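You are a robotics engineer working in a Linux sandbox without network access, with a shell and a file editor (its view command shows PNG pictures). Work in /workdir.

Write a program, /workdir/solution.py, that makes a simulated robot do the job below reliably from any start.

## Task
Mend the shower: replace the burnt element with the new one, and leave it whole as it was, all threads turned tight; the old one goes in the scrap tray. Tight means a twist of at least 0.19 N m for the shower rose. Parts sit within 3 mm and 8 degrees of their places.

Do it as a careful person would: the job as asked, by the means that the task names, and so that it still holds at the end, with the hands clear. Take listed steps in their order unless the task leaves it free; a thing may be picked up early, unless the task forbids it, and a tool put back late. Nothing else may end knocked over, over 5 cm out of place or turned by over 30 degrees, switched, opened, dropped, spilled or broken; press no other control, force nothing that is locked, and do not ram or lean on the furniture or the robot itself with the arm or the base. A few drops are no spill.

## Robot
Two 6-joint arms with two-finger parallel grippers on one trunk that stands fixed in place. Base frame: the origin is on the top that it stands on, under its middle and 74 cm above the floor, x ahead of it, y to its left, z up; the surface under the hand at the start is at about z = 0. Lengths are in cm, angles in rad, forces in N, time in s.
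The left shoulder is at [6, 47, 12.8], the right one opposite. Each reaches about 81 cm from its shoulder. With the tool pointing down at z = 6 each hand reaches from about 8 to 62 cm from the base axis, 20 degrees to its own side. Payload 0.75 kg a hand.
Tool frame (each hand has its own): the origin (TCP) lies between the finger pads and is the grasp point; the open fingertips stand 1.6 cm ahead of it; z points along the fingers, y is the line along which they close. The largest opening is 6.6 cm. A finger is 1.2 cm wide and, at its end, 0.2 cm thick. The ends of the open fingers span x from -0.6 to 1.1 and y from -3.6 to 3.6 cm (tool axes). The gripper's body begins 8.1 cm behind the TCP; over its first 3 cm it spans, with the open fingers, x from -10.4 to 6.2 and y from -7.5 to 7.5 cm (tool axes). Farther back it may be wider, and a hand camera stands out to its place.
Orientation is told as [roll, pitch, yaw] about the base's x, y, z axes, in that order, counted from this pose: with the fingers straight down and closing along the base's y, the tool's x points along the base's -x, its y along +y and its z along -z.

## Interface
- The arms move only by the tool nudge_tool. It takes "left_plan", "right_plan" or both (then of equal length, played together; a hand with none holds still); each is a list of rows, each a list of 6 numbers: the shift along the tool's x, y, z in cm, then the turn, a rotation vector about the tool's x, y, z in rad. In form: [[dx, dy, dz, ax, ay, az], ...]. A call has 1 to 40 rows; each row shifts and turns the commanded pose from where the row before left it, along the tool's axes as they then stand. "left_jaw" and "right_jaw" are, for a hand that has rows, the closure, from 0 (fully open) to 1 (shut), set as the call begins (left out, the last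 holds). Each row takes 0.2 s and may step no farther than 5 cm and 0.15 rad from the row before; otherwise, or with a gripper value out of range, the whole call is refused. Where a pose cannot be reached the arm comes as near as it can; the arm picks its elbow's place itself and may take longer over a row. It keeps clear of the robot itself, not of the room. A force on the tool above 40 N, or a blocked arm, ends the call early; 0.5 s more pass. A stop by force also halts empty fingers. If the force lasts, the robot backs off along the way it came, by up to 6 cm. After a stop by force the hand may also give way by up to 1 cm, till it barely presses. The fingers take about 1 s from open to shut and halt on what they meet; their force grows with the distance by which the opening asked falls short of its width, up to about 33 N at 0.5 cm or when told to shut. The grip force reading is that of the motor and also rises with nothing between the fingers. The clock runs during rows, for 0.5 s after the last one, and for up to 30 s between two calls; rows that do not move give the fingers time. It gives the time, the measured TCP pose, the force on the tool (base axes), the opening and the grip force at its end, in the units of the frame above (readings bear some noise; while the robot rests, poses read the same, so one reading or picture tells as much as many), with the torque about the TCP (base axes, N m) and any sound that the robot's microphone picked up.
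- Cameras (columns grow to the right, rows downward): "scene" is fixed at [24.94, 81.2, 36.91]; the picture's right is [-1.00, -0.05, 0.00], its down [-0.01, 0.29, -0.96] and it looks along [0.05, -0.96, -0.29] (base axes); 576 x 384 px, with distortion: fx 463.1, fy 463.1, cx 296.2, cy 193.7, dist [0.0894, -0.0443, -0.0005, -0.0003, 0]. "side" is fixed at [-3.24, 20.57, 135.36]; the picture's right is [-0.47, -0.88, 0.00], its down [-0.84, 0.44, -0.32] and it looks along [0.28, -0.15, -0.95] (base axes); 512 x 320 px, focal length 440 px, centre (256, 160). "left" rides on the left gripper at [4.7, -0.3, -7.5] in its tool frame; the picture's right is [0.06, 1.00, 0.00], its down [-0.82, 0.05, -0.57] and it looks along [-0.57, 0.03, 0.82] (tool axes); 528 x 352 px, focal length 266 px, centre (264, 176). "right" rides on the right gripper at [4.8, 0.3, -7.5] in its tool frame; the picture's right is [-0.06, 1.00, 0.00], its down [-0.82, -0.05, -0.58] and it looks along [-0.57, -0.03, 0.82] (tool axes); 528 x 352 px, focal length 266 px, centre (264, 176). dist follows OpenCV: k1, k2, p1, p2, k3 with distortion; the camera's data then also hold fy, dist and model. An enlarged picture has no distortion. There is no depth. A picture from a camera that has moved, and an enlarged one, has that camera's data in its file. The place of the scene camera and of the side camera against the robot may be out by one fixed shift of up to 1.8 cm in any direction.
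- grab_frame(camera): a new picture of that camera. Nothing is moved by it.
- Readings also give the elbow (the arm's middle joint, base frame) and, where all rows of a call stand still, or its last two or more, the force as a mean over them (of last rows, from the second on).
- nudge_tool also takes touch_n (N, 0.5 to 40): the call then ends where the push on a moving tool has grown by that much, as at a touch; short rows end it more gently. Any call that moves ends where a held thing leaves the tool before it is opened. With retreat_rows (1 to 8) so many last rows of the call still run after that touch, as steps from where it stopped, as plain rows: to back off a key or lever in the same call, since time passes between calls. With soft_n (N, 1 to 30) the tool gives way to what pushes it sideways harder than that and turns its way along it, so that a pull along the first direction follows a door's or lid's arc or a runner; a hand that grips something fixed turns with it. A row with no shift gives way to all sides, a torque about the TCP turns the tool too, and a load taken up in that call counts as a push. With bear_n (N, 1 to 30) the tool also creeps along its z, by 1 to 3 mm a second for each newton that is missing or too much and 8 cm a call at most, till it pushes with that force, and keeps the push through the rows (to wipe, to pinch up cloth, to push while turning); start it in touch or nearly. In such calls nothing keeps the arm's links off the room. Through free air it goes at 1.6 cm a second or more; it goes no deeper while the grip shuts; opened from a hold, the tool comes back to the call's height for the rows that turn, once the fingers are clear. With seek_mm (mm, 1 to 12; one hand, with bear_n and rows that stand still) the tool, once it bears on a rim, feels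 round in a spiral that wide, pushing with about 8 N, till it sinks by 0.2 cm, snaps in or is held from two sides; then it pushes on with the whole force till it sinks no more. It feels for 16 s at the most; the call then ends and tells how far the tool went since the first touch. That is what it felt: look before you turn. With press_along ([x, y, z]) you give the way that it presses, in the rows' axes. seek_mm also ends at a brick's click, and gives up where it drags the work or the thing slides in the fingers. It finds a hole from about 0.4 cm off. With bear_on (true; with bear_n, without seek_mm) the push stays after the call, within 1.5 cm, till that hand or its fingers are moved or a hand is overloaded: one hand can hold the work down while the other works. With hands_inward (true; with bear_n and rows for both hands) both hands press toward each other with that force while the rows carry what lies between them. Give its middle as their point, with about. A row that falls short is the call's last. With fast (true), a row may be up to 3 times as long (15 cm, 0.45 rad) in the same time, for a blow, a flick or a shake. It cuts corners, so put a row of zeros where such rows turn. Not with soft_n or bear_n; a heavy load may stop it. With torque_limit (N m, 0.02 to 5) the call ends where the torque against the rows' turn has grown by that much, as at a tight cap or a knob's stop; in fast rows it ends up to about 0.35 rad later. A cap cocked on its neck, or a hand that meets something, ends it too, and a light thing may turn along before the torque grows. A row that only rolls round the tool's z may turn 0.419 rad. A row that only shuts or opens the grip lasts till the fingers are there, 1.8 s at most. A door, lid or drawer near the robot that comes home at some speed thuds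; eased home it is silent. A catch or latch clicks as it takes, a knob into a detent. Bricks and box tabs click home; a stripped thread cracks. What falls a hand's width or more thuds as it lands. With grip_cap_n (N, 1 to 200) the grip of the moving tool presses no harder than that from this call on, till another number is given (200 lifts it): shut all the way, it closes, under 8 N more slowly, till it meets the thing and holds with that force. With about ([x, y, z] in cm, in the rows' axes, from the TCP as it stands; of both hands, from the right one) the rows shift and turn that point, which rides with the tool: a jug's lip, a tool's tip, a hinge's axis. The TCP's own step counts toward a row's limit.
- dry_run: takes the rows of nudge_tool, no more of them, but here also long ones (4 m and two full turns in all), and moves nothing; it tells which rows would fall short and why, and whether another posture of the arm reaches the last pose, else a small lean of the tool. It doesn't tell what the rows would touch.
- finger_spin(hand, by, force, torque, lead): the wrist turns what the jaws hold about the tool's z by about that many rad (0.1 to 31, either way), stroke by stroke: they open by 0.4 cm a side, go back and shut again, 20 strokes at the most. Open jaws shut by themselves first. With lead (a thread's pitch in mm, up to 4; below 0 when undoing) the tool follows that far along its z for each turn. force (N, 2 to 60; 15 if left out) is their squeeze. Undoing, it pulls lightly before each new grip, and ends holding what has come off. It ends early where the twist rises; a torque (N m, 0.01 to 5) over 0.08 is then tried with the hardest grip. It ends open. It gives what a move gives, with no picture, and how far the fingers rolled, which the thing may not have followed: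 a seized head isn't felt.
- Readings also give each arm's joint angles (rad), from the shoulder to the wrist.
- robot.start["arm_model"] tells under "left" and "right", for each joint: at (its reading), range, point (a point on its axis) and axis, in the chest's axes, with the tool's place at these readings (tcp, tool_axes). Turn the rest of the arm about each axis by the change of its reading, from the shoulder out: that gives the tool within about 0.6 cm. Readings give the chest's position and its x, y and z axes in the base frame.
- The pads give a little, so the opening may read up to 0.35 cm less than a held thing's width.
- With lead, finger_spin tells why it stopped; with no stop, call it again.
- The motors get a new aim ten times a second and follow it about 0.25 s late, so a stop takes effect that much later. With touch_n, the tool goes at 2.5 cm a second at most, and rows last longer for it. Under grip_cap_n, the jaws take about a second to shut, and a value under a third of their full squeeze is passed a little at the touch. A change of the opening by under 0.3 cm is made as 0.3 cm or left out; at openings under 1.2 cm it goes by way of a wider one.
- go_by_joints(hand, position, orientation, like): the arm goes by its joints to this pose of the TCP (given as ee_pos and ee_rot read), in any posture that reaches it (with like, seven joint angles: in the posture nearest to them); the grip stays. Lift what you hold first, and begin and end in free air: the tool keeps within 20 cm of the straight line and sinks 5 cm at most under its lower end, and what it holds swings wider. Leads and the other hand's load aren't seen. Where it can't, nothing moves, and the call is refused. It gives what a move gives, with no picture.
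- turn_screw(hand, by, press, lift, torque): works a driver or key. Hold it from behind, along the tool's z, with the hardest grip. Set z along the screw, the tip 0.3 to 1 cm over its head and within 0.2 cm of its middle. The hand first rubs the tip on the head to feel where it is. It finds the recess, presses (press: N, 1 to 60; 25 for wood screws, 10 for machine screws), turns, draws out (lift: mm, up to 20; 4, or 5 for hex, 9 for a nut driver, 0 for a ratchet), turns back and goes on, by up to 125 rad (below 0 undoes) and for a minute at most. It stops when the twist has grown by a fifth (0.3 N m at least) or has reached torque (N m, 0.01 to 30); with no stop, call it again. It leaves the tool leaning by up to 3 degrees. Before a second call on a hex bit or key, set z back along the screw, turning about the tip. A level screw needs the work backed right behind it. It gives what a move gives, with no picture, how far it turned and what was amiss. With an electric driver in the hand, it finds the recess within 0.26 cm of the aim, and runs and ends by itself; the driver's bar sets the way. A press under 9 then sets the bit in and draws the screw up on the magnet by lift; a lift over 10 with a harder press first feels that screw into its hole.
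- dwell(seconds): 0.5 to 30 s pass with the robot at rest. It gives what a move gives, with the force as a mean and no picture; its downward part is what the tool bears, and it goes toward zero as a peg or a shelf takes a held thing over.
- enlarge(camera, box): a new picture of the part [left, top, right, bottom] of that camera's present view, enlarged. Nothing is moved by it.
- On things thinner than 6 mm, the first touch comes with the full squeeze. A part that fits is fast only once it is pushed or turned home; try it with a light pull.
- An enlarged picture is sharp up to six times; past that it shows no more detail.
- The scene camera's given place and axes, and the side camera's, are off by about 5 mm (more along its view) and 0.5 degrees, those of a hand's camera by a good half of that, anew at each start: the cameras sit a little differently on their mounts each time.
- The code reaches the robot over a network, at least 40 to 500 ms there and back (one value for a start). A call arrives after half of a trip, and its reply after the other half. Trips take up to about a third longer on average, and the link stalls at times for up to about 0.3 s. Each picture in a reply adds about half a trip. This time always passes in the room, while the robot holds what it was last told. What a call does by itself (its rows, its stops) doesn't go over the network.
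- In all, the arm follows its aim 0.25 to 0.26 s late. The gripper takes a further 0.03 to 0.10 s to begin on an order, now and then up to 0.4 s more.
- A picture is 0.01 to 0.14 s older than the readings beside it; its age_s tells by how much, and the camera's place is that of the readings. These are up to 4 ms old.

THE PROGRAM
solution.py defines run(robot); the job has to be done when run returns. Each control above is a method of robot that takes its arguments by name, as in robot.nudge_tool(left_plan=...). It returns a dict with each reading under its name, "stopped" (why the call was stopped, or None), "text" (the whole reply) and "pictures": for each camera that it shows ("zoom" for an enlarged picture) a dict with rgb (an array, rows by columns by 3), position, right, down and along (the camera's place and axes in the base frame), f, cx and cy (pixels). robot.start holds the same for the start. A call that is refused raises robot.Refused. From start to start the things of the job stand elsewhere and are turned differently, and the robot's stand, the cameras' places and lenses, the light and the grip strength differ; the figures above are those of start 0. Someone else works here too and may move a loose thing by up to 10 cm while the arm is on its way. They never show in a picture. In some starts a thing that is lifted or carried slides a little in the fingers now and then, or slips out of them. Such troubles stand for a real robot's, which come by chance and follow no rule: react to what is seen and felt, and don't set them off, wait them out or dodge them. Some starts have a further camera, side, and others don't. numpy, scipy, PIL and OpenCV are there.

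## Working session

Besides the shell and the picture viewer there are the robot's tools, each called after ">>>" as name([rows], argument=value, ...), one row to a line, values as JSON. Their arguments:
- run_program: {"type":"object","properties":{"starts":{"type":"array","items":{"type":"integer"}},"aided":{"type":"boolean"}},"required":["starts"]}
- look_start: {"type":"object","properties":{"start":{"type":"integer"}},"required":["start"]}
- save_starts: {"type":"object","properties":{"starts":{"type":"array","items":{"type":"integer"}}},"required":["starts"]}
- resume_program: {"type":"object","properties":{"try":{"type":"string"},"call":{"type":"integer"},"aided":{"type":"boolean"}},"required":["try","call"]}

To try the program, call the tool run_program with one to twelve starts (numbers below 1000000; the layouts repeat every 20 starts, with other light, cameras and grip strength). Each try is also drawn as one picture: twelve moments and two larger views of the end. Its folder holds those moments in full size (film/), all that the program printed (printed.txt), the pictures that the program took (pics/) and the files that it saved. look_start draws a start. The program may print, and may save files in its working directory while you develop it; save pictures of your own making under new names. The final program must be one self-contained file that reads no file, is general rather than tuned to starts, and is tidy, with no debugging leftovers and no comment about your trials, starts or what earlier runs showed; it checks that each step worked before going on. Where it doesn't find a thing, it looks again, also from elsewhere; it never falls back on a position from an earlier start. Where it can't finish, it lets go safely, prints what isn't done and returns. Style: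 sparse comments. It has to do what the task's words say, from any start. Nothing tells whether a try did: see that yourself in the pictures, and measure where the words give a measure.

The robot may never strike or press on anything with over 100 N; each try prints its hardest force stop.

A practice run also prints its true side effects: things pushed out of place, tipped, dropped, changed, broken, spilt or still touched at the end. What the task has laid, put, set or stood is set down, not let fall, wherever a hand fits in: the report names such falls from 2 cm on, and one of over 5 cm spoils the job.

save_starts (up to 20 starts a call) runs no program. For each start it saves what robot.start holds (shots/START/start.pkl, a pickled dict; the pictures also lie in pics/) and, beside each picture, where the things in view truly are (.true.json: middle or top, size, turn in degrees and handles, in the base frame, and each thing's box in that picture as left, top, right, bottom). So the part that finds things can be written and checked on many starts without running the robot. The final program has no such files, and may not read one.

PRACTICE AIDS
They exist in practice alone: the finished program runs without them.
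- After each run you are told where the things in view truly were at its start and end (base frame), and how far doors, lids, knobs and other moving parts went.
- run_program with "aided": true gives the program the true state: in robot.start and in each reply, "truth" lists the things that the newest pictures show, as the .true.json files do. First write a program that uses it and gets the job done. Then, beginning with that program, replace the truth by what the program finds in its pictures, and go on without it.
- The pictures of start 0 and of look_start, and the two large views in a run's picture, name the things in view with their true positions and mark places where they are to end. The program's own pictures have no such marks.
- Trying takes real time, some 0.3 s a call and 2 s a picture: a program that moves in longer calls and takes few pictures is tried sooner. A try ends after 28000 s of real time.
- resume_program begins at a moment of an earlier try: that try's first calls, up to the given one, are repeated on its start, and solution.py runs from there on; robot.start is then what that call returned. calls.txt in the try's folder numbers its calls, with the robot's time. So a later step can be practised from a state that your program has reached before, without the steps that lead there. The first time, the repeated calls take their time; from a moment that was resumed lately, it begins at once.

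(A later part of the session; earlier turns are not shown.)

```bash
cd /workdir && cat src/d_chain.py src/d_room.py src/e_arm.py
```

```text
# ---------------------------------------------------------------- kinematics

def angle_about(axis, a, b):
    """The turn about axis that takes a toward b."""
    return float(np.arctan2(np.cross(a, b) @ axis, a @ b - (a @ axis) * (b @ axis)))


class Chain:
    """One arm's six joints, from the robot's own description of them."""

    def __init__(self, model, chest):
        self.used = [i for i, axis in enumerate(model['axis']) if any(axis)]
        self.limits = np.array(model['range'])[self.used]
        self.axes = unit(np.array(model['axis'])[self.used])
        self.points = np.array(model['point'])[self.used] + chest
        self.tool = frame(np.array(model['tcp']) + chest, nearest_rotation(np.array(model['tool_axes']).T))
        self.tool, self.axes, self.points = self.links(-np.array(model['at'])[self.used])
        self.shoulder, self.elbow, self.wrist = self.points[[1, 2, 4]]
        self.wrist_in_tool = apply(inv(self.tool), self.wrist)
        self.roll_sense = np.sign(self.axes[5] @ self.tool[:3, 2])

    def links(self, q):
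        """The tool's pose and each joint's axis and place."""
        T, axes, points = np.eye(4), [], []
        for axis, point, angle in zip(self.axes, self.points, q):
            axes.append(T[:3, :3] @ axis)
            points.append(apply(T, point))
            R = rot(axis * angle)
            T = T @ frame(point - R @ point, R)
        return T @ self.tool, np.array(axes), np.array(points)

    def forward(self, q):
        return self.links(q)[0]

    def jacobian(self, q):
        T, axes, points = self.links(q)
        return np.vstack([np.cross(axes, T[:3, 3] - points).T, axes.T])

    def inverse(self, T):
        """Joint angles with the elbow up and the wrist bent down, or None if out of reach."""
        upper, fore = self.elbow - self.shoulder, self.wrist - self.elbow
        reach = apply(T, self.wrist_in_tool) - self.shoulder
        cosine = (reach @ reach - upper @ upper - fore @ fore) / (2 * length(upper) * length(fore))
        if abs(cosine) > 1:
            return None
        a = self.axes
        q = np.zeros(6)
        q[2] = np.arccos(cosine) - angle_about(a[2], upper, fore)
        q[0] = angle_about(a[0], np.cross(a[1], Z), reach)
        q[1] = angle_about(a[1], upper + rot(a[2] * q[2]) @ fore, rot(-a[0] * q[0]) @ reach)
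        arm = rot(a[0] * q[0]) @ rot(a[1] * q[1]) @ rot(a[2] * q[2])
        wrist = arm.T @ T[:3, :3] @ self.tool[:3, :3].T
        q[4] = angle_between(a[5], wrist @ a[5])
        q[3] = angle_about(a[3], np.cross(a[4], a[5]), wrist @ a[5])
        rest = rot(-a[4] * q[4]) @ rot(-a[3] * q[3]) @ wrist
        q[5] = angle_about(a[5], a[4], rest @ a[4])
        return self.refine(T, q, 1)

    def refine(self, T, q, rounds=3):
        """The joint angles near q that give this pose."""
        weights = np.array([1, 1, 1, 20, 20, 20.0])
        for _ in range(rounds):
            J, miss = self.jacobian(q) * weights[:, None], offset(self.forward(q), T) * weights
            q = q + np.linalg.solve(J.T @ J + 0.01 * np.eye(6), J.T @ miss)
        return q

    def margin(self, q):
        """How far the posture is from the joints' stops, a straight elbow and a straight wrist."""
        return min((q - self.limits[:, 0]).min(), (self.limits[:, 1] - q).min(), q[2] - 0.25, q[4] - 0.2)


# ---------------------------------------------------------------- what the hands must keep clear of

def lattice(low, high, spacing):
    axes = [np.linspace(a, b, int((b - a) / spacing) + 2) for a, b in zip(low, high)]
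    return np.stack(np.meshgrid(*axes), -1).reshape(-1, len(axes))


HOUSING = np.vstack([lattice((-4, -7.5, -11), (3, 7.5, -8.1), 3), lattice((-10.4, -3, -12), (-4, 3, -8.1), 3),
                     lattice((3, -3, -11), (6.2, 3, -7.5), 3)])
FINGER = np.array([(x, y, 1.6 - back) for back in (0, 1, 2, 3.5, 5, 6.5, 8)
                   for x in (-0.4 - 0.37 * back, 0.6 + 0.2 * back) for y in (0.1 * back, 0.17 + 0.45 * back)])


def hand_points(opening):
    finger = FINGER + Y * opening / 2
    return np.vstack([HOUSING, finger, finger * [1, -1, 1]])


def post(centre, radius, top):
    def distance(points):
        sides = np.c_[np.linalg.norm(points[:, :2] - centre[:2], axis=1) - radius, points[:, 2] - top]
        return np.linalg.norm(np.maximum(sides, 0), axis=1) + np.minimum(sides.max(1), 0)
    return distance


def slab(pose, low, high):
    def distance(points):
        local = apply(inv(pose), points)
        sides = np.maximum(np.subtract(low, local), local - high)
        return np.linalg.norm(np.maximum(sides, 0), axis=1) + np.minimum(sides.max(1), 0)
    return distance


class Room:
    """Named solids, each a function from points to their distances."""

    def __init__(self):
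        self.solids = {'table': lambda points: points[:, 2], 'trunk': post(np.zeros(2), 5.5, 45)}

    def distance(self, points, but=()):
        return min(solid(points).min() for name, solid in self.solids.items() if name not in but)


class TableMap:
    """The cells of the table top that some picture has shown bare."""

    CELL = 0.4
    CORNER = np.array([0.0, -52.0])
    PLACES = np.stack(np.meshgrid(np.arange(160) * CELL + CORNER[0], np.arange(250) * CELL + CORNER[1], [0.0],
                                  indexing='ij'), -1)[:, :, 0]

    def __init__(self):
        self.bare = np.zeros(self.PLACES.shape[:2], bool)

    def note(self, view, bare):
        pixels, local = view.project(self.PLACES), apply(inv(view.pose), self.PLACES)
        steep = np.linalg.norm(local, axis=-1) < 1.8 * view.pose[2, 3]
        self.bare |= steep & (local[..., 2] > 1) & view.shows(pixels) & (view.sample(bare * np.float32(1), pixels) > 0.9)

    def room_around(self, known=()):
        """A function that gives the free radius round points; what the known solids cover counts as free."""
        free, places = self.bare.copy(), self.PLACES.reshape(-1, 3) + Z
        for solid, rim in known:
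            free |= (solid(places) < rim).reshape(free.shape)
        free = ~ndimage.binary_opening(~free, np.ones((3, 3)), border_value=1)
        radius = ndimage.distance_transform_edt(np.pad(free, 1))[1:-1, 1:-1] * self.CELL
        return lambda points: ndimage.map_coordinates(radius, ((points[:, :2] - self.CORNER) / self.CELL).T, order=1)

    def clutter(self, known, height=2.0):
        """A solid for the low things that stand wherever the table was not seen bare."""
        room = self.room_around(known)
        return lambda points: np.hypot(room(points), np.maximum(points[:, 2] - height, 0))


# ---------------------------------------------------------------- how far the tools are from their readings

def cross_matrix(v):
    return np.cross(np.eye(3), v)


def lever(arm):
    """Maps a shift and a turn about one point to those of another point, arm away from it."""
    M = np.eye(6)
    M[:3, 3:] = -cross_matrix(arm)
    return M


def both(R):
    return np.kron(np.eye(2), R)


class Bias:
    """A Gaussian process over the tools' reading errors, fed by sightings of the fixed shower."""

    LOCAL = np.array([0.08] * 3 + [0.005] * 3) ** 2
    DRIFT = np.array([0.05] * 3 + [0.003] * 3) ** 2
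    NOISE = np.array([0.015] * 3 + [0.002] * 3) ** 2
    SHOWER = np.array([1.5, 1.5, 0, 0, 0, 0.04])

    def __init__(self):
        self.shower, self.sightings, self.weights = None, [], None

    def effects(self, arm, q):
        """How the shower's place and each arm's flaws show in this tool's pose."""
        T = arm.chain.forward(q)
        wrist = T[:3, :3] @ rot(-arm.chain.roll_sense * q[5] * Z)
        own = np.hstack([arm.chain.jacobian(q) * [0.025, 0.025, 0.025, 0.05, 0.03, 0.05],
                         np.eye(6)[:, :3] * 0.6, both(wrist)[:, 3:] * 0.025,
                         both(T[:3, :3]) * ([0.06] * 3 + [0.006] * 3)])
        return np.hstack([lever(T[:3, 3] - self.shower[:3, 3]) * self.SHOWER,
                          own * (arm.hand == 'left'), own * (arm.hand == 'right')])

    def kinship(self, arm, q, number):
        """Covariance with each sighting of what the flaws leave unexplained."""
        near = np.exp(-0.5 * (((self.postures - q) / [0.5, 0.4, 0.5, 0.6, 0.6, 2.5]) ** 2).sum(1))
        recent = np.exp(-abs(np.arange(len(near)) - number) / 2)
        return (near * (self.hands == arm.hand))[:, None] * (self.LOCAL + self.DRIFT * recent[:, None])

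    def add(self, arm, fit):
        """fit is the shower as seen while the arm stands where it is."""
        if self.shower is None:
            self.shower = frame(fit.pose[:3, 3] * [1, 1, 0], rot(Z * heading(fit.pose[:3, 0])))
        tool = inv(fit.pose) @ arm.pose
        to_tool = lever(tool[:3, 3])
        self.sightings.append((arm, arm.q, arm.read, tool, 6 * to_tool @ np.linalg.inv(fit.information) @ to_tool.T))
        self.sightings = self.sightings[:12] + self.sightings[12:][-30:]
        self.update()

    def update(self):
        arms, postures, reads, tools, doubts = zip(*self.sightings)
        self.hands, self.postures = np.array([arm.hand for arm in arms]), np.array(postures)
        R, effects = both(self.shower[:3, :3]), np.vstack(list(map(self.effects, arms, postures)))
        K = effects @ effects.T
        for i, (arm, q, doubt) in enumerate(zip(arms, postures, doubts)):
            K[6 * i:6 * i + 6] += np.hstack([np.diag(k) for k in self.kinship(arm, q, i)])
            K[6 * i:6 * i + 6, 6 * i:6 * i + 6] += R @ doubt @ R.T + np.diag(self.NOISE)
        errors = [offset(read, self.shower @ tool) for read, tool in zip(reads, tools)]
        self.weights = np.linalg.solve(K, np.concatenate(errors)).reshape(-1, 6)
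        self.flaws = effects.T @ self.weights.ravel()

    def recentre(self):
        """Puts the shower where the sightings so far say that it stands."""
        self.shower = moved(self.shower, -self.SHOWER * self.flaws[:6])
        self.update()

    def at(self, arm, q):
        if self.weights is None:
            return np.zeros(6)
        local = self.kinship(arm, q, len(self.weights) - 1) * self.weights
        return self.effects(arm, q) @ self.flaws + local.sum(0)


# ---------------------------------------------------------------- an arm

FULL_OPENING = 6.6
LIFTS = [(0.1, 0), (0, 0.1), (0.1, 0.1), (0.2, 0.1), (0.1, 0.2), (0.2, 0.2), (0.3, 0.3), (0.45, 0.45)]


class Arm:
    """Moves one arm by its joints, taking up their play, and closes the loop on the readings."""

    PLAY = np.array([0.003, 0.015, 0.007, 0.004, 0.004, 0.003])
    STIFFNESS = np.array([50.0, 280.0, 250.0, 14.0, 45.0, 12.0]) * 100

    def __init__(self, robot, hand, bias, room):
        self.robot, self.hand, self.bias, self.room = robot, hand, bias, room
        self.chain = Chain(robot.start['arm_model'][hand], np.array(robot.start['chest position']))
        self.sound, self.held, self.table_tint = None, None, None
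        self.take(robot.start)
        self.aim, self.slack, self.strain = self.q, np.zeros(6), np.zeros(6)
        self.given_mount = self.mount = inv(self.read) @ camera_pose(robot.start['pictures'][hand])

    def take(self, reply):
        self.opening, self.force, self.torque = (
            np.array(reply[f'{self.hand}_{key}'], float) for key in ('grip_width', 'contact_force', 'ft_torque'))
        axes = Rotation.from_euler('xyz', reply[f'{self.hand}_ee_rot']).as_matrix() @ TOOL_DOWN
        self.read = frame(reply[f'{self.hand}_ee_pos'], axes)
        self.q = self.chain.refine(self.read, np.array(reply[f'{self.hand}_joint angles'])[self.chain.used])
        self.stopped = reply.get('stopped')
        self.sound = ([self.sound] + re.findall('snap|pop', str(reply.get('heard'))))[-1]

    @property
    def pose(self):
        """Where the tool truly is, as far as known."""
        return moved(self.read, self.bias.at(self, self.q))

    def joints_for(self, pose):
        q = self.chain.inverse(moved(pose, -self.bias.at(self, self.q)))
        for _ in range(2):
            q = None if q is None else self.chain.inverse(moved(pose, -self.bias.at(self, q)))
        return q

    def command(self, aims, pace=1.0, jaw=None, rest=1, **options):
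        """Leads the aim through these joint angles."""
        poses = [self.chain.forward(self.aim)]
        for a, b in zip([self.aim] + aims, aims):
            fine = [self.chain.forward(a + (b - a) * s) for s in np.linspace(0, 1, 9)]
            moves = np.array([offset(u, v) for u, v in zip(fine, fine[1:])])
            size = 8 * max(np.linalg.norm(moves[:, :3], axis=1).max() / 4,
                           np.linalg.norm(moves[:, 3:], axis=1).max() / 0.14)
            count = int(size / pace) + 1
            poses += [self.chain.forward(a + (b - a) * (k + 1) / count) for k in range(count)]
        rows = [untwist(inv(a) @ b).tolist() for a, b in zip(poses, poses[1:])] + [[0.0] * 6] * rest
        if jaw is not None:
            options[f'{self.hand}_jaw'] = jaw
        before, change = self.q, (aims[-1] - self.aim if aims else 0)
        self.aim = self.aim + change
        for first in range(0, len(rows), 40):
            self.take(self.robot.nudge_tool(**{f'{self.hand}_plan': rows[first:first + 40]}, **options))
            if self.stopped:
                self.aim, self.slack, self.strain = self.q, self.PLAY * [0, 1, 1, 0, 0, 0], np.zeros(6)
            if self.held and self.opening < 0.6 * self.held.width:
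                thing, self.held = self.held, None
                thing.last_seen = apply(self.pose @ thing.grip, thing.middle)
                raise Lost(thing)
            if self.stopped:
                return False
        lag = self.slack + self.strain + change - (self.q - before)
        self.slack = np.clip(lag, -self.PLAY, self.PLAY)
        self.strain = lag - self.slack
        return True

    def step(self, dq, **options):
        """Turns the joints by dq, the play taken up first."""
        sense = np.clip(dq / 0.002, -1, 1)
        take_up = abs(sense) * (np.sign(dq) * self.PLAY - self.slack)
        return self.command([self.aim + take_up, self.aim + take_up + dq], **options)

    def facing(self, point):
        """The azimuth of a point as seen from the shoulder."""
        return heading(point - self.chain.shoulder)

    def body(self, q, opening):
        """Points on the hand and its load, and along the middle of the wrist and forearm."""
        T, _, joints = self.chain.links(q)
        T = moved(T, self.bias.at(self, q))
        limbs = np.vstack([np.linspace(apply(T, -14 * Z), joints[4], 3), np.linspace(joints[4], joints[2], 8)])
        load = [apply(self.held.grip, self.held.points)] if self.held else []
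        return apply(T, np.vstack([hand_points(opening)] + load)), limbs

    def gap(self, q, opening=None, but=()):
        """How far the arm and what it holds are from the things in the room."""
        hand, limbs = self.body(q, self.opening if opening is None else opening)
        but = (self.hand, *but)
        return min(self.room.distance(hand, but), self.room.distance(limbs, but) - 5)

    def stand(self):
        """Enters the arm, as it stands, among the things that the other one avoids."""
        tree = cKDTree(np.vstack(self.body(self.q, self.opening)))
        self.room.solids[self.hand] = lambda points: tree.query(points)[0] - 5

    def reaches(self, pose, gap=None, margin=0.03, **options):
        q = self.joints_for(pose)
        return q is not None and self.chain.margin(q) > margin and (gap is None or self.gap(q, **options) > gap)

    def route(self, goal):
        """Joint angles to go through so that the arm keeps clear on its way to the goal."""
        ends = [(self.chain.forward(q)[:3, 3], self.gap(q) - 0.3) for q in (self.q, goal)]

        def clear(a, b, gap):
            for q in np.linspace(a, b, int(np.abs((b - a) * [30, 30, 25, 12, 12, 6]).max()) + 3)[1:]:
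                place = self.chain.forward(q)[:3, 3]
                wanted = min(gap, *(has + 0.15 * length(place - end) for end, has in ends))
                if self.chain.margin(q) < -0.05 or self.gap(q) < wanted:
                    return False
            return True

        def raised(q, by):
            return q - by * np.array([0, 1, 0, 0, 0, 0])

        start, chance = self.q, np.random.default_rng(0)
        ways = [[]] + [[raised(start, a), raised(goal, b)] for a, b in LIFTS]
        for k in range(60):
            between = start + (goal - start) * chance.choice([0, 0.5, 1], 6) + chance.normal(0, 0.005 * k, 6)
            ways.append([raised(start, 0.15), raised(between, 0.25), raised(goal, 0.15)])
        for gap, way in itertools.product((2.5, 1.2, 0.3), ways):
            if all(clear(a, b, gap) for a, b in zip([start] + way, way + [goal])):
                return way + [goal]
        raise Trouble(f'no clear way for the {self.hand} arm')

    def travel(self, pose, pace=1.0, **options):
        """Goes to a pose through free air."""
        for _ in range(3):
            goal = self.joints_for(pose)
            if goal is None:
                raise Trouble(f'the {self.hand} arm cannot reach a pose')
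            way, lead = self.route(goal), self.aim - self.q - self.slack
            last = np.sign(goal - ([self.q] + way)[-2]) * self.PLAY
            arrived = self.command([q + lead for q in way[:-1]] + [goal + lead + last], pace, **options)
            self.strain = np.zeros(6)
            if arrived and np.abs(self.q - goal).max() < 0.08:
                return
            if arrived:
                self.aim = self.q + lead + self.slack
        raise Trouble(f'the {self.hand} arm is held up on its way')

    def correction(self, pose):
        """The joint change toward a nearby pose; small ones spare the sticky shoulder."""
        miss = offset(self.pose, pose)
        dq = self.chain.refine(moved(self.read, miss), self.q) - self.q
        if abs(dq[1]) < 0.004 and self.slack[1] * np.sign(dq[1]) < 0.7 * self.PLAY[1]:
            weights = np.array([1, 1, 1, 4, 4, 4.0])
            J = self.chain.jacobian(self.q) * weights[:, None] * [1, 0, 1, 1, 1, 1]
            dq = np.linalg.solve(J.T @ J + 0.5 * np.eye(6), J.T @ (miss * weights))
        return dq

    def settle(self, pose, within, tries):
        """Homes in on a nearby pose in free air; its height matters less."""
        for _ in range(tries):
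            miss = offset(self.pose, pose)
            if length(miss[:3] * [1, 1, 0.45]) < within and length(miss[3:]) < 0.02 + within / 12:
                return
            self.strain = np.zeros(6)
            if not self.step(self.correction(pose)):
                return

    def slide(self, pose, stride=1.0, pace=0.3):
        """Goes straight to a pose, stride by stride, steering back onto the line."""
        start = self.pose
        way = offset(start, pose)
        count = int(max(length(way[:3]), 15 * length(way[3:])) / stride) + 1
        for k in range(count):
            self.strain = np.zeros(6)
            if not self.step(self.correction(moved(start, way * (k + 1) / count)), pace=pace):
                return False
        return True

    def push(self, force, pace=0.1):
        """Adds this force, in N, to what the tool presses with, and hardly tilts it."""
        return self.step(self.chain.jacobian(self.q)[:3].T @ force / self.STIFFNESS, pace=pace)

    def shift(self, by, pace=0.1):
        """Moves the aim straight on by this much, whatever holds the tool back."""
        return self.step(self.chain.refine(shifted(self.chain.forward(self.aim), by), self.aim) - self.aim, pace=pace)

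    def roll_to(self, angle, **options):
        """Turns the last joint alone; angles grow clockwise as seen along the fingers."""
        return self.step(np.eye(6)[5] * (self.chain.roll_sense * angle - self.q[5]), **options)

    @property
    def roll(self):
        return self.chain.roll_sense * self.q[5]

    def ease(self, share=1.0):
        """Takes off what the tool presses with, or a share of it."""
        return self.command([self.aim - share * (self.strain + self.slack)], pace=0.3)

    def open(self, width=FULL_OPENING):
        return self.command([], jaw=float(np.clip(1 - width / FULL_OPENING, 0, 1)), rest=3, grip_cap_n=200)

    def shut(self, force=200):
        self.command([], jaw=1.0, rest=6, grip_cap_n=force)
        return float(self.opening)

    def look(self, points=None, border=12):
        """A picture from the hand's camera, enlarged on these points."""
        if points is None:
            picture = self.robot.grab_frame(camera=self.hand)['pictures'][self.hand]
        else:
            whole = View(self.robot.start['pictures'][self.hand], self.pose @ self.mount)
            pixels, size = whole.project(points), np.array([whole.width, whole.height])
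            low, high = np.clip(pixels.min(0) - border, 0, size), np.clip(pixels.max(0) + border, 0, size)
            half = size / 2 * np.clip(((high - low) / size).max(), 0.17, 1)
            middle = np.clip((low + high) / 2, half, size - half)
            box = [int(round(v)) for v in (*(middle - half), *(middle + half))]
            picture = self.robot.enlarge(camera=self.hand, box=box)['pictures']['zoom']
        self.read = camera_pose(picture) @ inv(self.given_mount)
        self.q = self.chain.refine(self.read, self.q, 1)
        view = View(picture, self.pose @ self.mount)
        hide_fingers(view, self.pose, self.opening)
        return view

    def vantage(self, target, distance, azimuth, tilt):
        """A pose from which the camera sees the target past the fingers, about as asked."""
        swing = wrap(self.facing(target) - azimuth)
        changes = lattice((0, -3, -1), (4, 3, 2), 1.01)
        for turn, steeper, farther in sorted(changes, key=lambda c: abs(c) @ [1, 1.1, 1.3]):
            axes = tool_axes(azimuth + swing * turn / 4, tilt - 0.3 + 0.15 * steeper)
            place = target - axes @ (self.mount[:3, 3] + distance * (1 + 0.12 * farther) * unit(Z - 0.31 * X))
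            if self.reaches(frame(place, axes), 2.5):
                return frame(place, axes)
        return None

    def calibrate(self):
        """Finds how the camera sits on the hand from the outline of the fingers."""
        picture = self.robot.enlarge(camera=self.hand, box=[114, 70, 414, 270])['pictures']['zoom']
        given = self.given_mount = inv(self.read) @ camera_pose(picture)
        depths = [frame(given[:3, 2] * depth) for depth in np.arange(-1.8, 1.9, 0.2)]
        fit = locate(View(picture, given), fingers_model(self.opening), depths, 1.4,
                     [0.5] * 3 + [0.005] * 3, prior=np.eye(4))
        self.mount = inv(fit.pose) @ given if fit.support > 0.7 else given
        self.table_tint = np.median(self.look().tint()[:80].reshape(-1, 2), 0)
        return fit.support > 0.85
```

```bash
cd /workdir && cat src/f_things.py src/g_bench.py
```

```text
# ---------------------------------------------------------------- the loose things

class Thing:
    """pose is its place in the room, grip its place in the tool that holds it, seat its place in the shower.

    rests are groups of poses in which it may lie on a top; it is gripped where it is width wide, hold above its foot.
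    """

    def __init__(self, name, shape, corners, points, rests, width=0.0, hold=0.0, seat=0.0, pale=None):
        self.name, self.shape, self.points, self.rests, self.pale = name, shape, points, rests, pale
        self.low, self.high = np.array(corners, float)
        self.middle, self.size = (self.low + self.high) / 2, self.high - self.low
        self.width, self.hold, self.seat = width, hold, frame(Z * seat)
        self.round = self.size[0] == self.size[1]
        self.pose = self.grip = self.last_seen = None
        self.done = False

    @property
    def upright(self):
        return self.pose[2, 2] > 0.8

    def resting(self, place, height=0.0):
        """Its rests with its middle over this place, on a top of this height."""
        return [[shifted(rest, (place - apply(rest, self.middle)) * [1, 1, 0] + height * Z) for rest in group]
                for group in self.rests]

    def solid(self):
        if self.round and self.upright:
            return post(self.pose[:3, 3], self.high[0], self.pose[2, 3] + self.high[2])
        return slab(self.pose, self.low, self.high)

    def looks_right(self, view, pose):
        """Tells the white foot of the new element from the black one of the burnt."""
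        foot = view.project(apply(pose, lattice((-0.3, -1.1, 0.15), (0.3, 1.1, 0.45), 0.3)))
        return self.pale in (None, bool(np.median(view.sample(view.rgb, foot)) > 80))


def lying(height, count, dip=0.0):
    """Poses on the side, the foot's middle at this height and the top dipped by an angle."""
    turns = np.arange(count) * 2 * np.pi / count
    return [frame(Z * height, rot(Z * turn) @ rot(-Y * (np.pi / 2 + dip))) for turn in turns]


def make_element(name, pale):
    corners = (-0.95, -1.3, -PIN_LENGTH), (0.95, 1.3, CORE[-1][1])
    return Thing(name, ELEMENT_SHAPE, corners, lattice(*corners, 3), [lying(0.95, 40)], 1.9, 2.5, PEDESTAL_TOP, pale)


def make_round(name, shape, profile, hold, seat):
    (radius, rim), narrow, top = profile[1], profile[-2][0], profile[-1][1]
    dip = np.arctan2(radius - narrow, top - rim)
    rests = [[np.eye(4)], lying(radius * np.cos(dip) + rim * np.sin(dip), 24, dip)]
    points = np.vstack([ring(r, z, 12)[:, :3] for r, z in profile])
    return Thing(name, shape, ((-radius, -radius, 0), (radius, radius, top)), points, rests, 2 * narrow, hold, seat)


def make_tray():
    turns = [frame(axes=rot(Z * turn)) for turn in np.arange(18) * np.pi / 18]
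    return Thing('scrap tray', TRAY_SHAPE, TRAY, lattice(*TRAY, 3), [turns])


# ---------------------------------------------------------------- looking and finding

HOMES = {'left': frame((18, 32, 22), tool_axes(-0.9)), 'right': frame((24, -34, 22), tool_axes(0.6))}
SWEEPS = {'right': [(17, -22), (30, -27), (43, -25), (17, -2), (38, 0)], 'left': [(19, 14), (31, 20), (44, 12)]}


class Bench:
    """What is known of the things on the table, and the looking that finds it out."""

    def __init__(self, robot):
        self.bias, self.room, self.table = Bias(), Room(), TableMap()
        self.left, self.right = (Arm(robot, hand, self.bias, self.room) for hand in ('left', 'right'))
        self.rose = make_round('rose', ROSE_SHAPE, ROSE, 6.9, SEAT)
        self.cup = make_round('cup', CUP_SHAPE, CUP, 4.6, FLOOR)
        self.burnt, self.new = make_element('burnt element', False), make_element('new element', True)
        self.tray = make_tray()
        self.things = [self.rose, self.cup, self.burnt, self.new, self.tray]
        self.seated, self.busy, self.blobs = [self.burnt, self.cup, self.rose], None, []
        for arm in (self.left, self.right):
            self.room.solids[arm.hand + ' base'] = post(arm.chain.shoulder, 12, 5)

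    @property
    def shower(self):
        return self.bias.shower

    def record(self, thing, pose):
        thing.pose = pose
        self.room.solids.pop(thing.name, None)
        if pose is not None:
            self.room.solids[thing.name] = thing.solid()
            thing.last_seen = apply(pose, thing.middle)

    def record_shower(self):
        """Enters the shower's solids, and the sloping space behind it where its leaflet stands."""
        at = self.shower
        self.room.solids.update(
            board=slab(at, BOARD[0] - Z, BOARD[1]), pipe=slab(at, (0, -2.8, 0), (16, 2.8, 6.4)),
            body=post(at[:3, 3], 5.05, NECK_TOP), behind=slab(at @ frame(15 * X, rot(0.63 * Y)), (0, -40, -20), (30, 32, 33)))
        for part in self.seated:
            self.record(part, at @ part.seat)

    def use(self, arm):
        """Sends the other arm home."""
        if self.busy not in (None, arm):
            self.rest(self.busy)
        self.busy = arm
        return arm

    def rest(self, arm):
        arm.travel(HOMES[arm.hand])
        arm.stand()

    def visit(self, arm, target, distance, azimuth, tilt):
        pose = self.use(arm).vantage(np.array(target, float), distance, azimuth, tilt)
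        if pose is not None:
            arm.travel(pose)
        return pose is not None

    def shower_shape(self, arm, only=None):
        """The shower with its parts, as the hand's load covers it; with only, the edges of that part alone."""
        shape = BASE_SHAPE if only is None else BASE_SHAPE.blank() + only.shape.at(only.seat)
        for part in self.seated:
            shown = only is None and part is not self.burnt
            shape += (part.shape if shown else part.shape.blank()).at(part.seat)
        if arm.held:
            shape += arm.held.shape.blank().at(inv(self.shower) @ arm.pose @ arm.held.grip)
        return shape

    def see_shower(self, arm, view=None):
        """Corrects the arm's idea of where it is by a sight of the shower."""
        view = view or arm.look()
        known = sum(sighting[0] is arm for sighting in self.bias.sightings)
        spread = [1] * 3 + [0.05] * 3 if known < 2 else [0.25] * 3 + [0.01] * 3
        fit = locate(view, self.shower_shape(arm), [self.shower], 5 if known < 1 else 1.2, spread)
        if fit.support > 0.55 and fit.count > 40:
            self.bias.add(arm, fit)
            view.pose = arm.pose @ arm.mount
        return fit.support > 0.55

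    def find_shower(self):
        arm, whole = self.right, self.shower_shape(self.right)
        round_part = ROSE_SHAPE.at(self.rose.seat)
        for target in [(31, -10), (31, -24), (31, 4), (20, -10), (42, -12), (20, -24)]:
            if not self.visit(arm, (*target, 6), 32, arm.facing(np.array([*target, 0])), 0.55):
                continue
            view = arm.look()
            places = [frame((*place, 0)) for place in lattice(np.subtract(target, 12), np.add(target, 12), 7)]
            for rose in search_outline(view, round_part, places, 5, 3):
                turns = [rose @ frame(axes=rot(Z * angle)) for angle in np.arange(36) * np.pi / 18]
                fit = locate(view, whole, turns, 2, [1.5] * 3 + [0.06] * 3, 2)
                if fit.support > 0.7 and fit.count > 100:
                    self.bias.add(arm, fit)
                    self.bias.recentre()
                    return
        raise Trouble('the shower was not found')

    def survey(self):
        """Calibrates the cameras, finds the shower, learns the arms' errors from it and maps the table."""
        self.room.solids['unseen'] = slab(np.eye(4), (8, -40, 0), (70, 40, 15))
        self.right.stand()
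        for arm in (self.left, self.right):
            self.rest(arm)
            for shift in (Y, -Y, X, None):
                if arm.calibrate():
                    break
                if shift is None:
                    raise Trouble(f'the {arm.hand} camera does not show its fingers')
                arm.travel(shifted(HOMES[arm.hand], 7 * shift))
            self.rest(arm)
        self.find_shower()
        self.room.solids['unseen'] = slab(np.eye(4), (8, -40, 0), (70, 40, 3))
        for arm, views in ((self.right, [(0.5, 0.7, 27), (-0.7, 0.7, 27), (-0.4, 0.4, 24), (0.2, 1.0, 23)]),
                           (self.left, [(0, 0.8, 32), (0.35, 1.0, 27), (-0.3, 1.05, 25)])):
            seen = 0
            for swing, tilt, distance in views:
                self.record_shower()
                middle = apply(self.shower, 7 * Z)
                if self.visit(arm, middle, distance, arm.facing(middle) + swing, tilt):
                    seen += self.see_shower(arm)
                    self.bias.recentre()
            if seen < 2:
                raise Trouble(f'the {arm.hand} camera does not show the shower')
        self.record_shower()
        self.sweep()

    def scan(self, arm):
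        """Adds a picture to the table map, and lists the unexplained blobs in it."""
        view = arm.look()
        for thing in self.things:
            if thing.pose is not None or thing is arm.held:
                view.hide(apply(arm.pose @ thing.grip if thing is arm.held else thing.pose, thing.points), 2)
        bare = view.bare(arm.table_tint)
        self.table.note(view, bare)
        view.hide(apply(self.shower, lattice(*BOARD, 30)), 3)
        view.hide(apply(self.shower, np.vstack([ring(5.1, z, 16)[:, :3] for z in (2, NECK_TOP)])), 3)
        fixed = [name for name in self.room.solids if name not in ('trunk', 'behind', 'left base', 'right base')]
        pale = np.linalg.norm(view.tint() - arm.table_tint, axis=-1) < 0.33
        for mask in (~bare & ~view.hidden, ~bare & ~view.hidden & pale):
            labels, count = ndimage.label(ndimage.binary_opening(mask, np.ones((6, 6))))
            for label in range(1, count + 1):
                pixels = np.argwhere(labels == label)[:, ::-1]
                place, ray = view.on_plane(pixels.mean(0), 1.0), view.rays(pixels.mean(0))
                if ray[2] < -0.6 and self.room.distance(place[None], fixed) > 0.5:
                    self.blobs.append((place, len(pixels) * (ray @ view.pose[:3, 2]) / view.scale_at(place) ** 2))

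    def sweep(self, swing=0.0):
        """Maps the table anew."""
        self.table, self.blobs = TableMap(), []
        for arm in sorted((self.left, self.right), key=lambda arm: arm is not self.busy):
            for target in SWEEPS[arm.hand]:
                azimuth = swing * arm.facing(np.array([*target, 0]))
                if self.visit(arm, (*target, 0), 33, azimuth, 0.25):
                    self.scan(arm)
        self.record_clutter()

    def record_clutter(self):
        known = [(self.room.solids['board'], 1.5), (self.room.solids['body'], 3)]
        known += [(thing.solid(), 1.2) for thing in self.things if thing.pose is not None]
        self.room.solids['unseen'] = self.table.clutter(known)

    def over_shower(self, place, rim=0.0):
        return length(apply(inv(self.shower), place)[:2]) < NECK_OUTER + rim

    def perches(self, thing, place):
        """Groups of poses in which the thing may have come to rest near this place."""
        if place[2] > SEAT:
            seat, across = shifted(self.shower @ thing.seat, 0.5 * Z), thing.resting(place, NECK_TOP)[-1]
            tipped = [[pose @ frame(thing.middle, rot(Y * tip)) @ frame(-thing.middle) for pose in across[::2]]
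                      for tip in (0.3, -0.3)]
            return [[seat], across] + tipped
        tops = [0.0] + [BOARD[1, 2]] * bool(self.room.solids['board'](place[None])[0] < 2 and thing is not self.tray)
        return [group for top in tops for group in thing.resting(place, top)]

    def spot(self, arm, thing, groups, reach):
        """Looks for the thing near these groups of poses from where the arm stands."""
        span = lattice(-np.ones(3), np.ones(3), 3) * [1, 1, 0.5] * (thing.size.max() / 2 + reach)
        view, fits = arm.look(apply(groups[0][0], thing.middle) + span, 0), []
        if arm.held:
            view.hide(apply(arm.pose @ arm.held.grip, arm.held.points), 3)
        for poses in groups:
            upward, level_top = abs(poses[0][2, :3]), poses[0][2, 3] < SEAT - 2
            turns = (0.02 if level_top else 0.15) + 0.15 * upward + 0.15 * Z * (upward[2] < 0.5)
            fits.append(locate(view, thing.shape, poses, reach, np.r_[[0.6] * 3, turns]))
        fits = [fit for fit in fits if fit.support > 0.6 and fit.count > 45 and thing.looks_right(view, fit.pose)]
        if fits:
            self.record(thing, max(fits, key=lambda fit: fit.support).pose)
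        return bool(fits)

    def inspect(self, thing, place, reach, arms=None):
        """Takes a close look for the thing at this place."""
        for arm in arms or sorted((self.left, self.right), key=lambda arm: length(place - arm.chain.shoulder)):
            for swing, tilt in ((0, 0.25), (-0.6, 0.45)):
                if not self.visit(arm, place, 5 + 1.5 * (thing.size.max() + reach), arm.facing(place) + swing, tilt):
                    break
                if self.spot(arm, thing, self.perches(thing, place), reach):
                    self.scan(arm)
                    self.record_clutter()
                    return True
            else:
                return False
        return False

    def likely_places(self, thing):
        """Places to look for a thing, with how far it may be from them: the likeliest first."""
        area, top = thing.size.prod() / thing.size.min(), apply(self.shower, (NECK_TOP + 1) * Z)
        if thing.last_seen is not None:
            if self.over_shower(thing.last_seen, 2):
                yield top, 3
            else:
                yield thing.last_seen * [1, 1, 0] + Z, 5
        for swing in (0.0, 1.0):
            if swing or thing.last_seen is not None:
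                self.sweep(swing)
            tried = [other.pose[:3, 3] for other in self.things if other.pose is not None]
            for place, size in sorted(self.blobs, key=lambda blob: abs(np.log(blob[1] / area))):
                if 0.2 < size / area < 6 and all(length((place - other)[:2]) > 3.5 for other in tried):
                    tried.append(place)
                    yield place, 2 + abs(size - area) ** 0.5 / 2
        if self.tray.pose is not None:
            yield self.tray.pose[:3, 3] + Z, 4
        for place in apply(self.shower, lattice((-6, -7, 3), (10, 7, 3), 12)[::2]):
            yield place, 4.5
        yield top, 3

    def find(self, thing):
        """Finds a thing whose place is not known, or no longer."""
        self.record(thing, None)
        if thing.last_seen is not None:
            self.room.solids['astray'] = post(thing.last_seen, 14, thing.size.max())
        found = any(self.inspect(thing, place, reach) for place, reach in self.likely_places(thing))
        self.room.solids.pop('astray', None)
        if not found:
            raise Trouble(f'the {thing.name} was not found')
```

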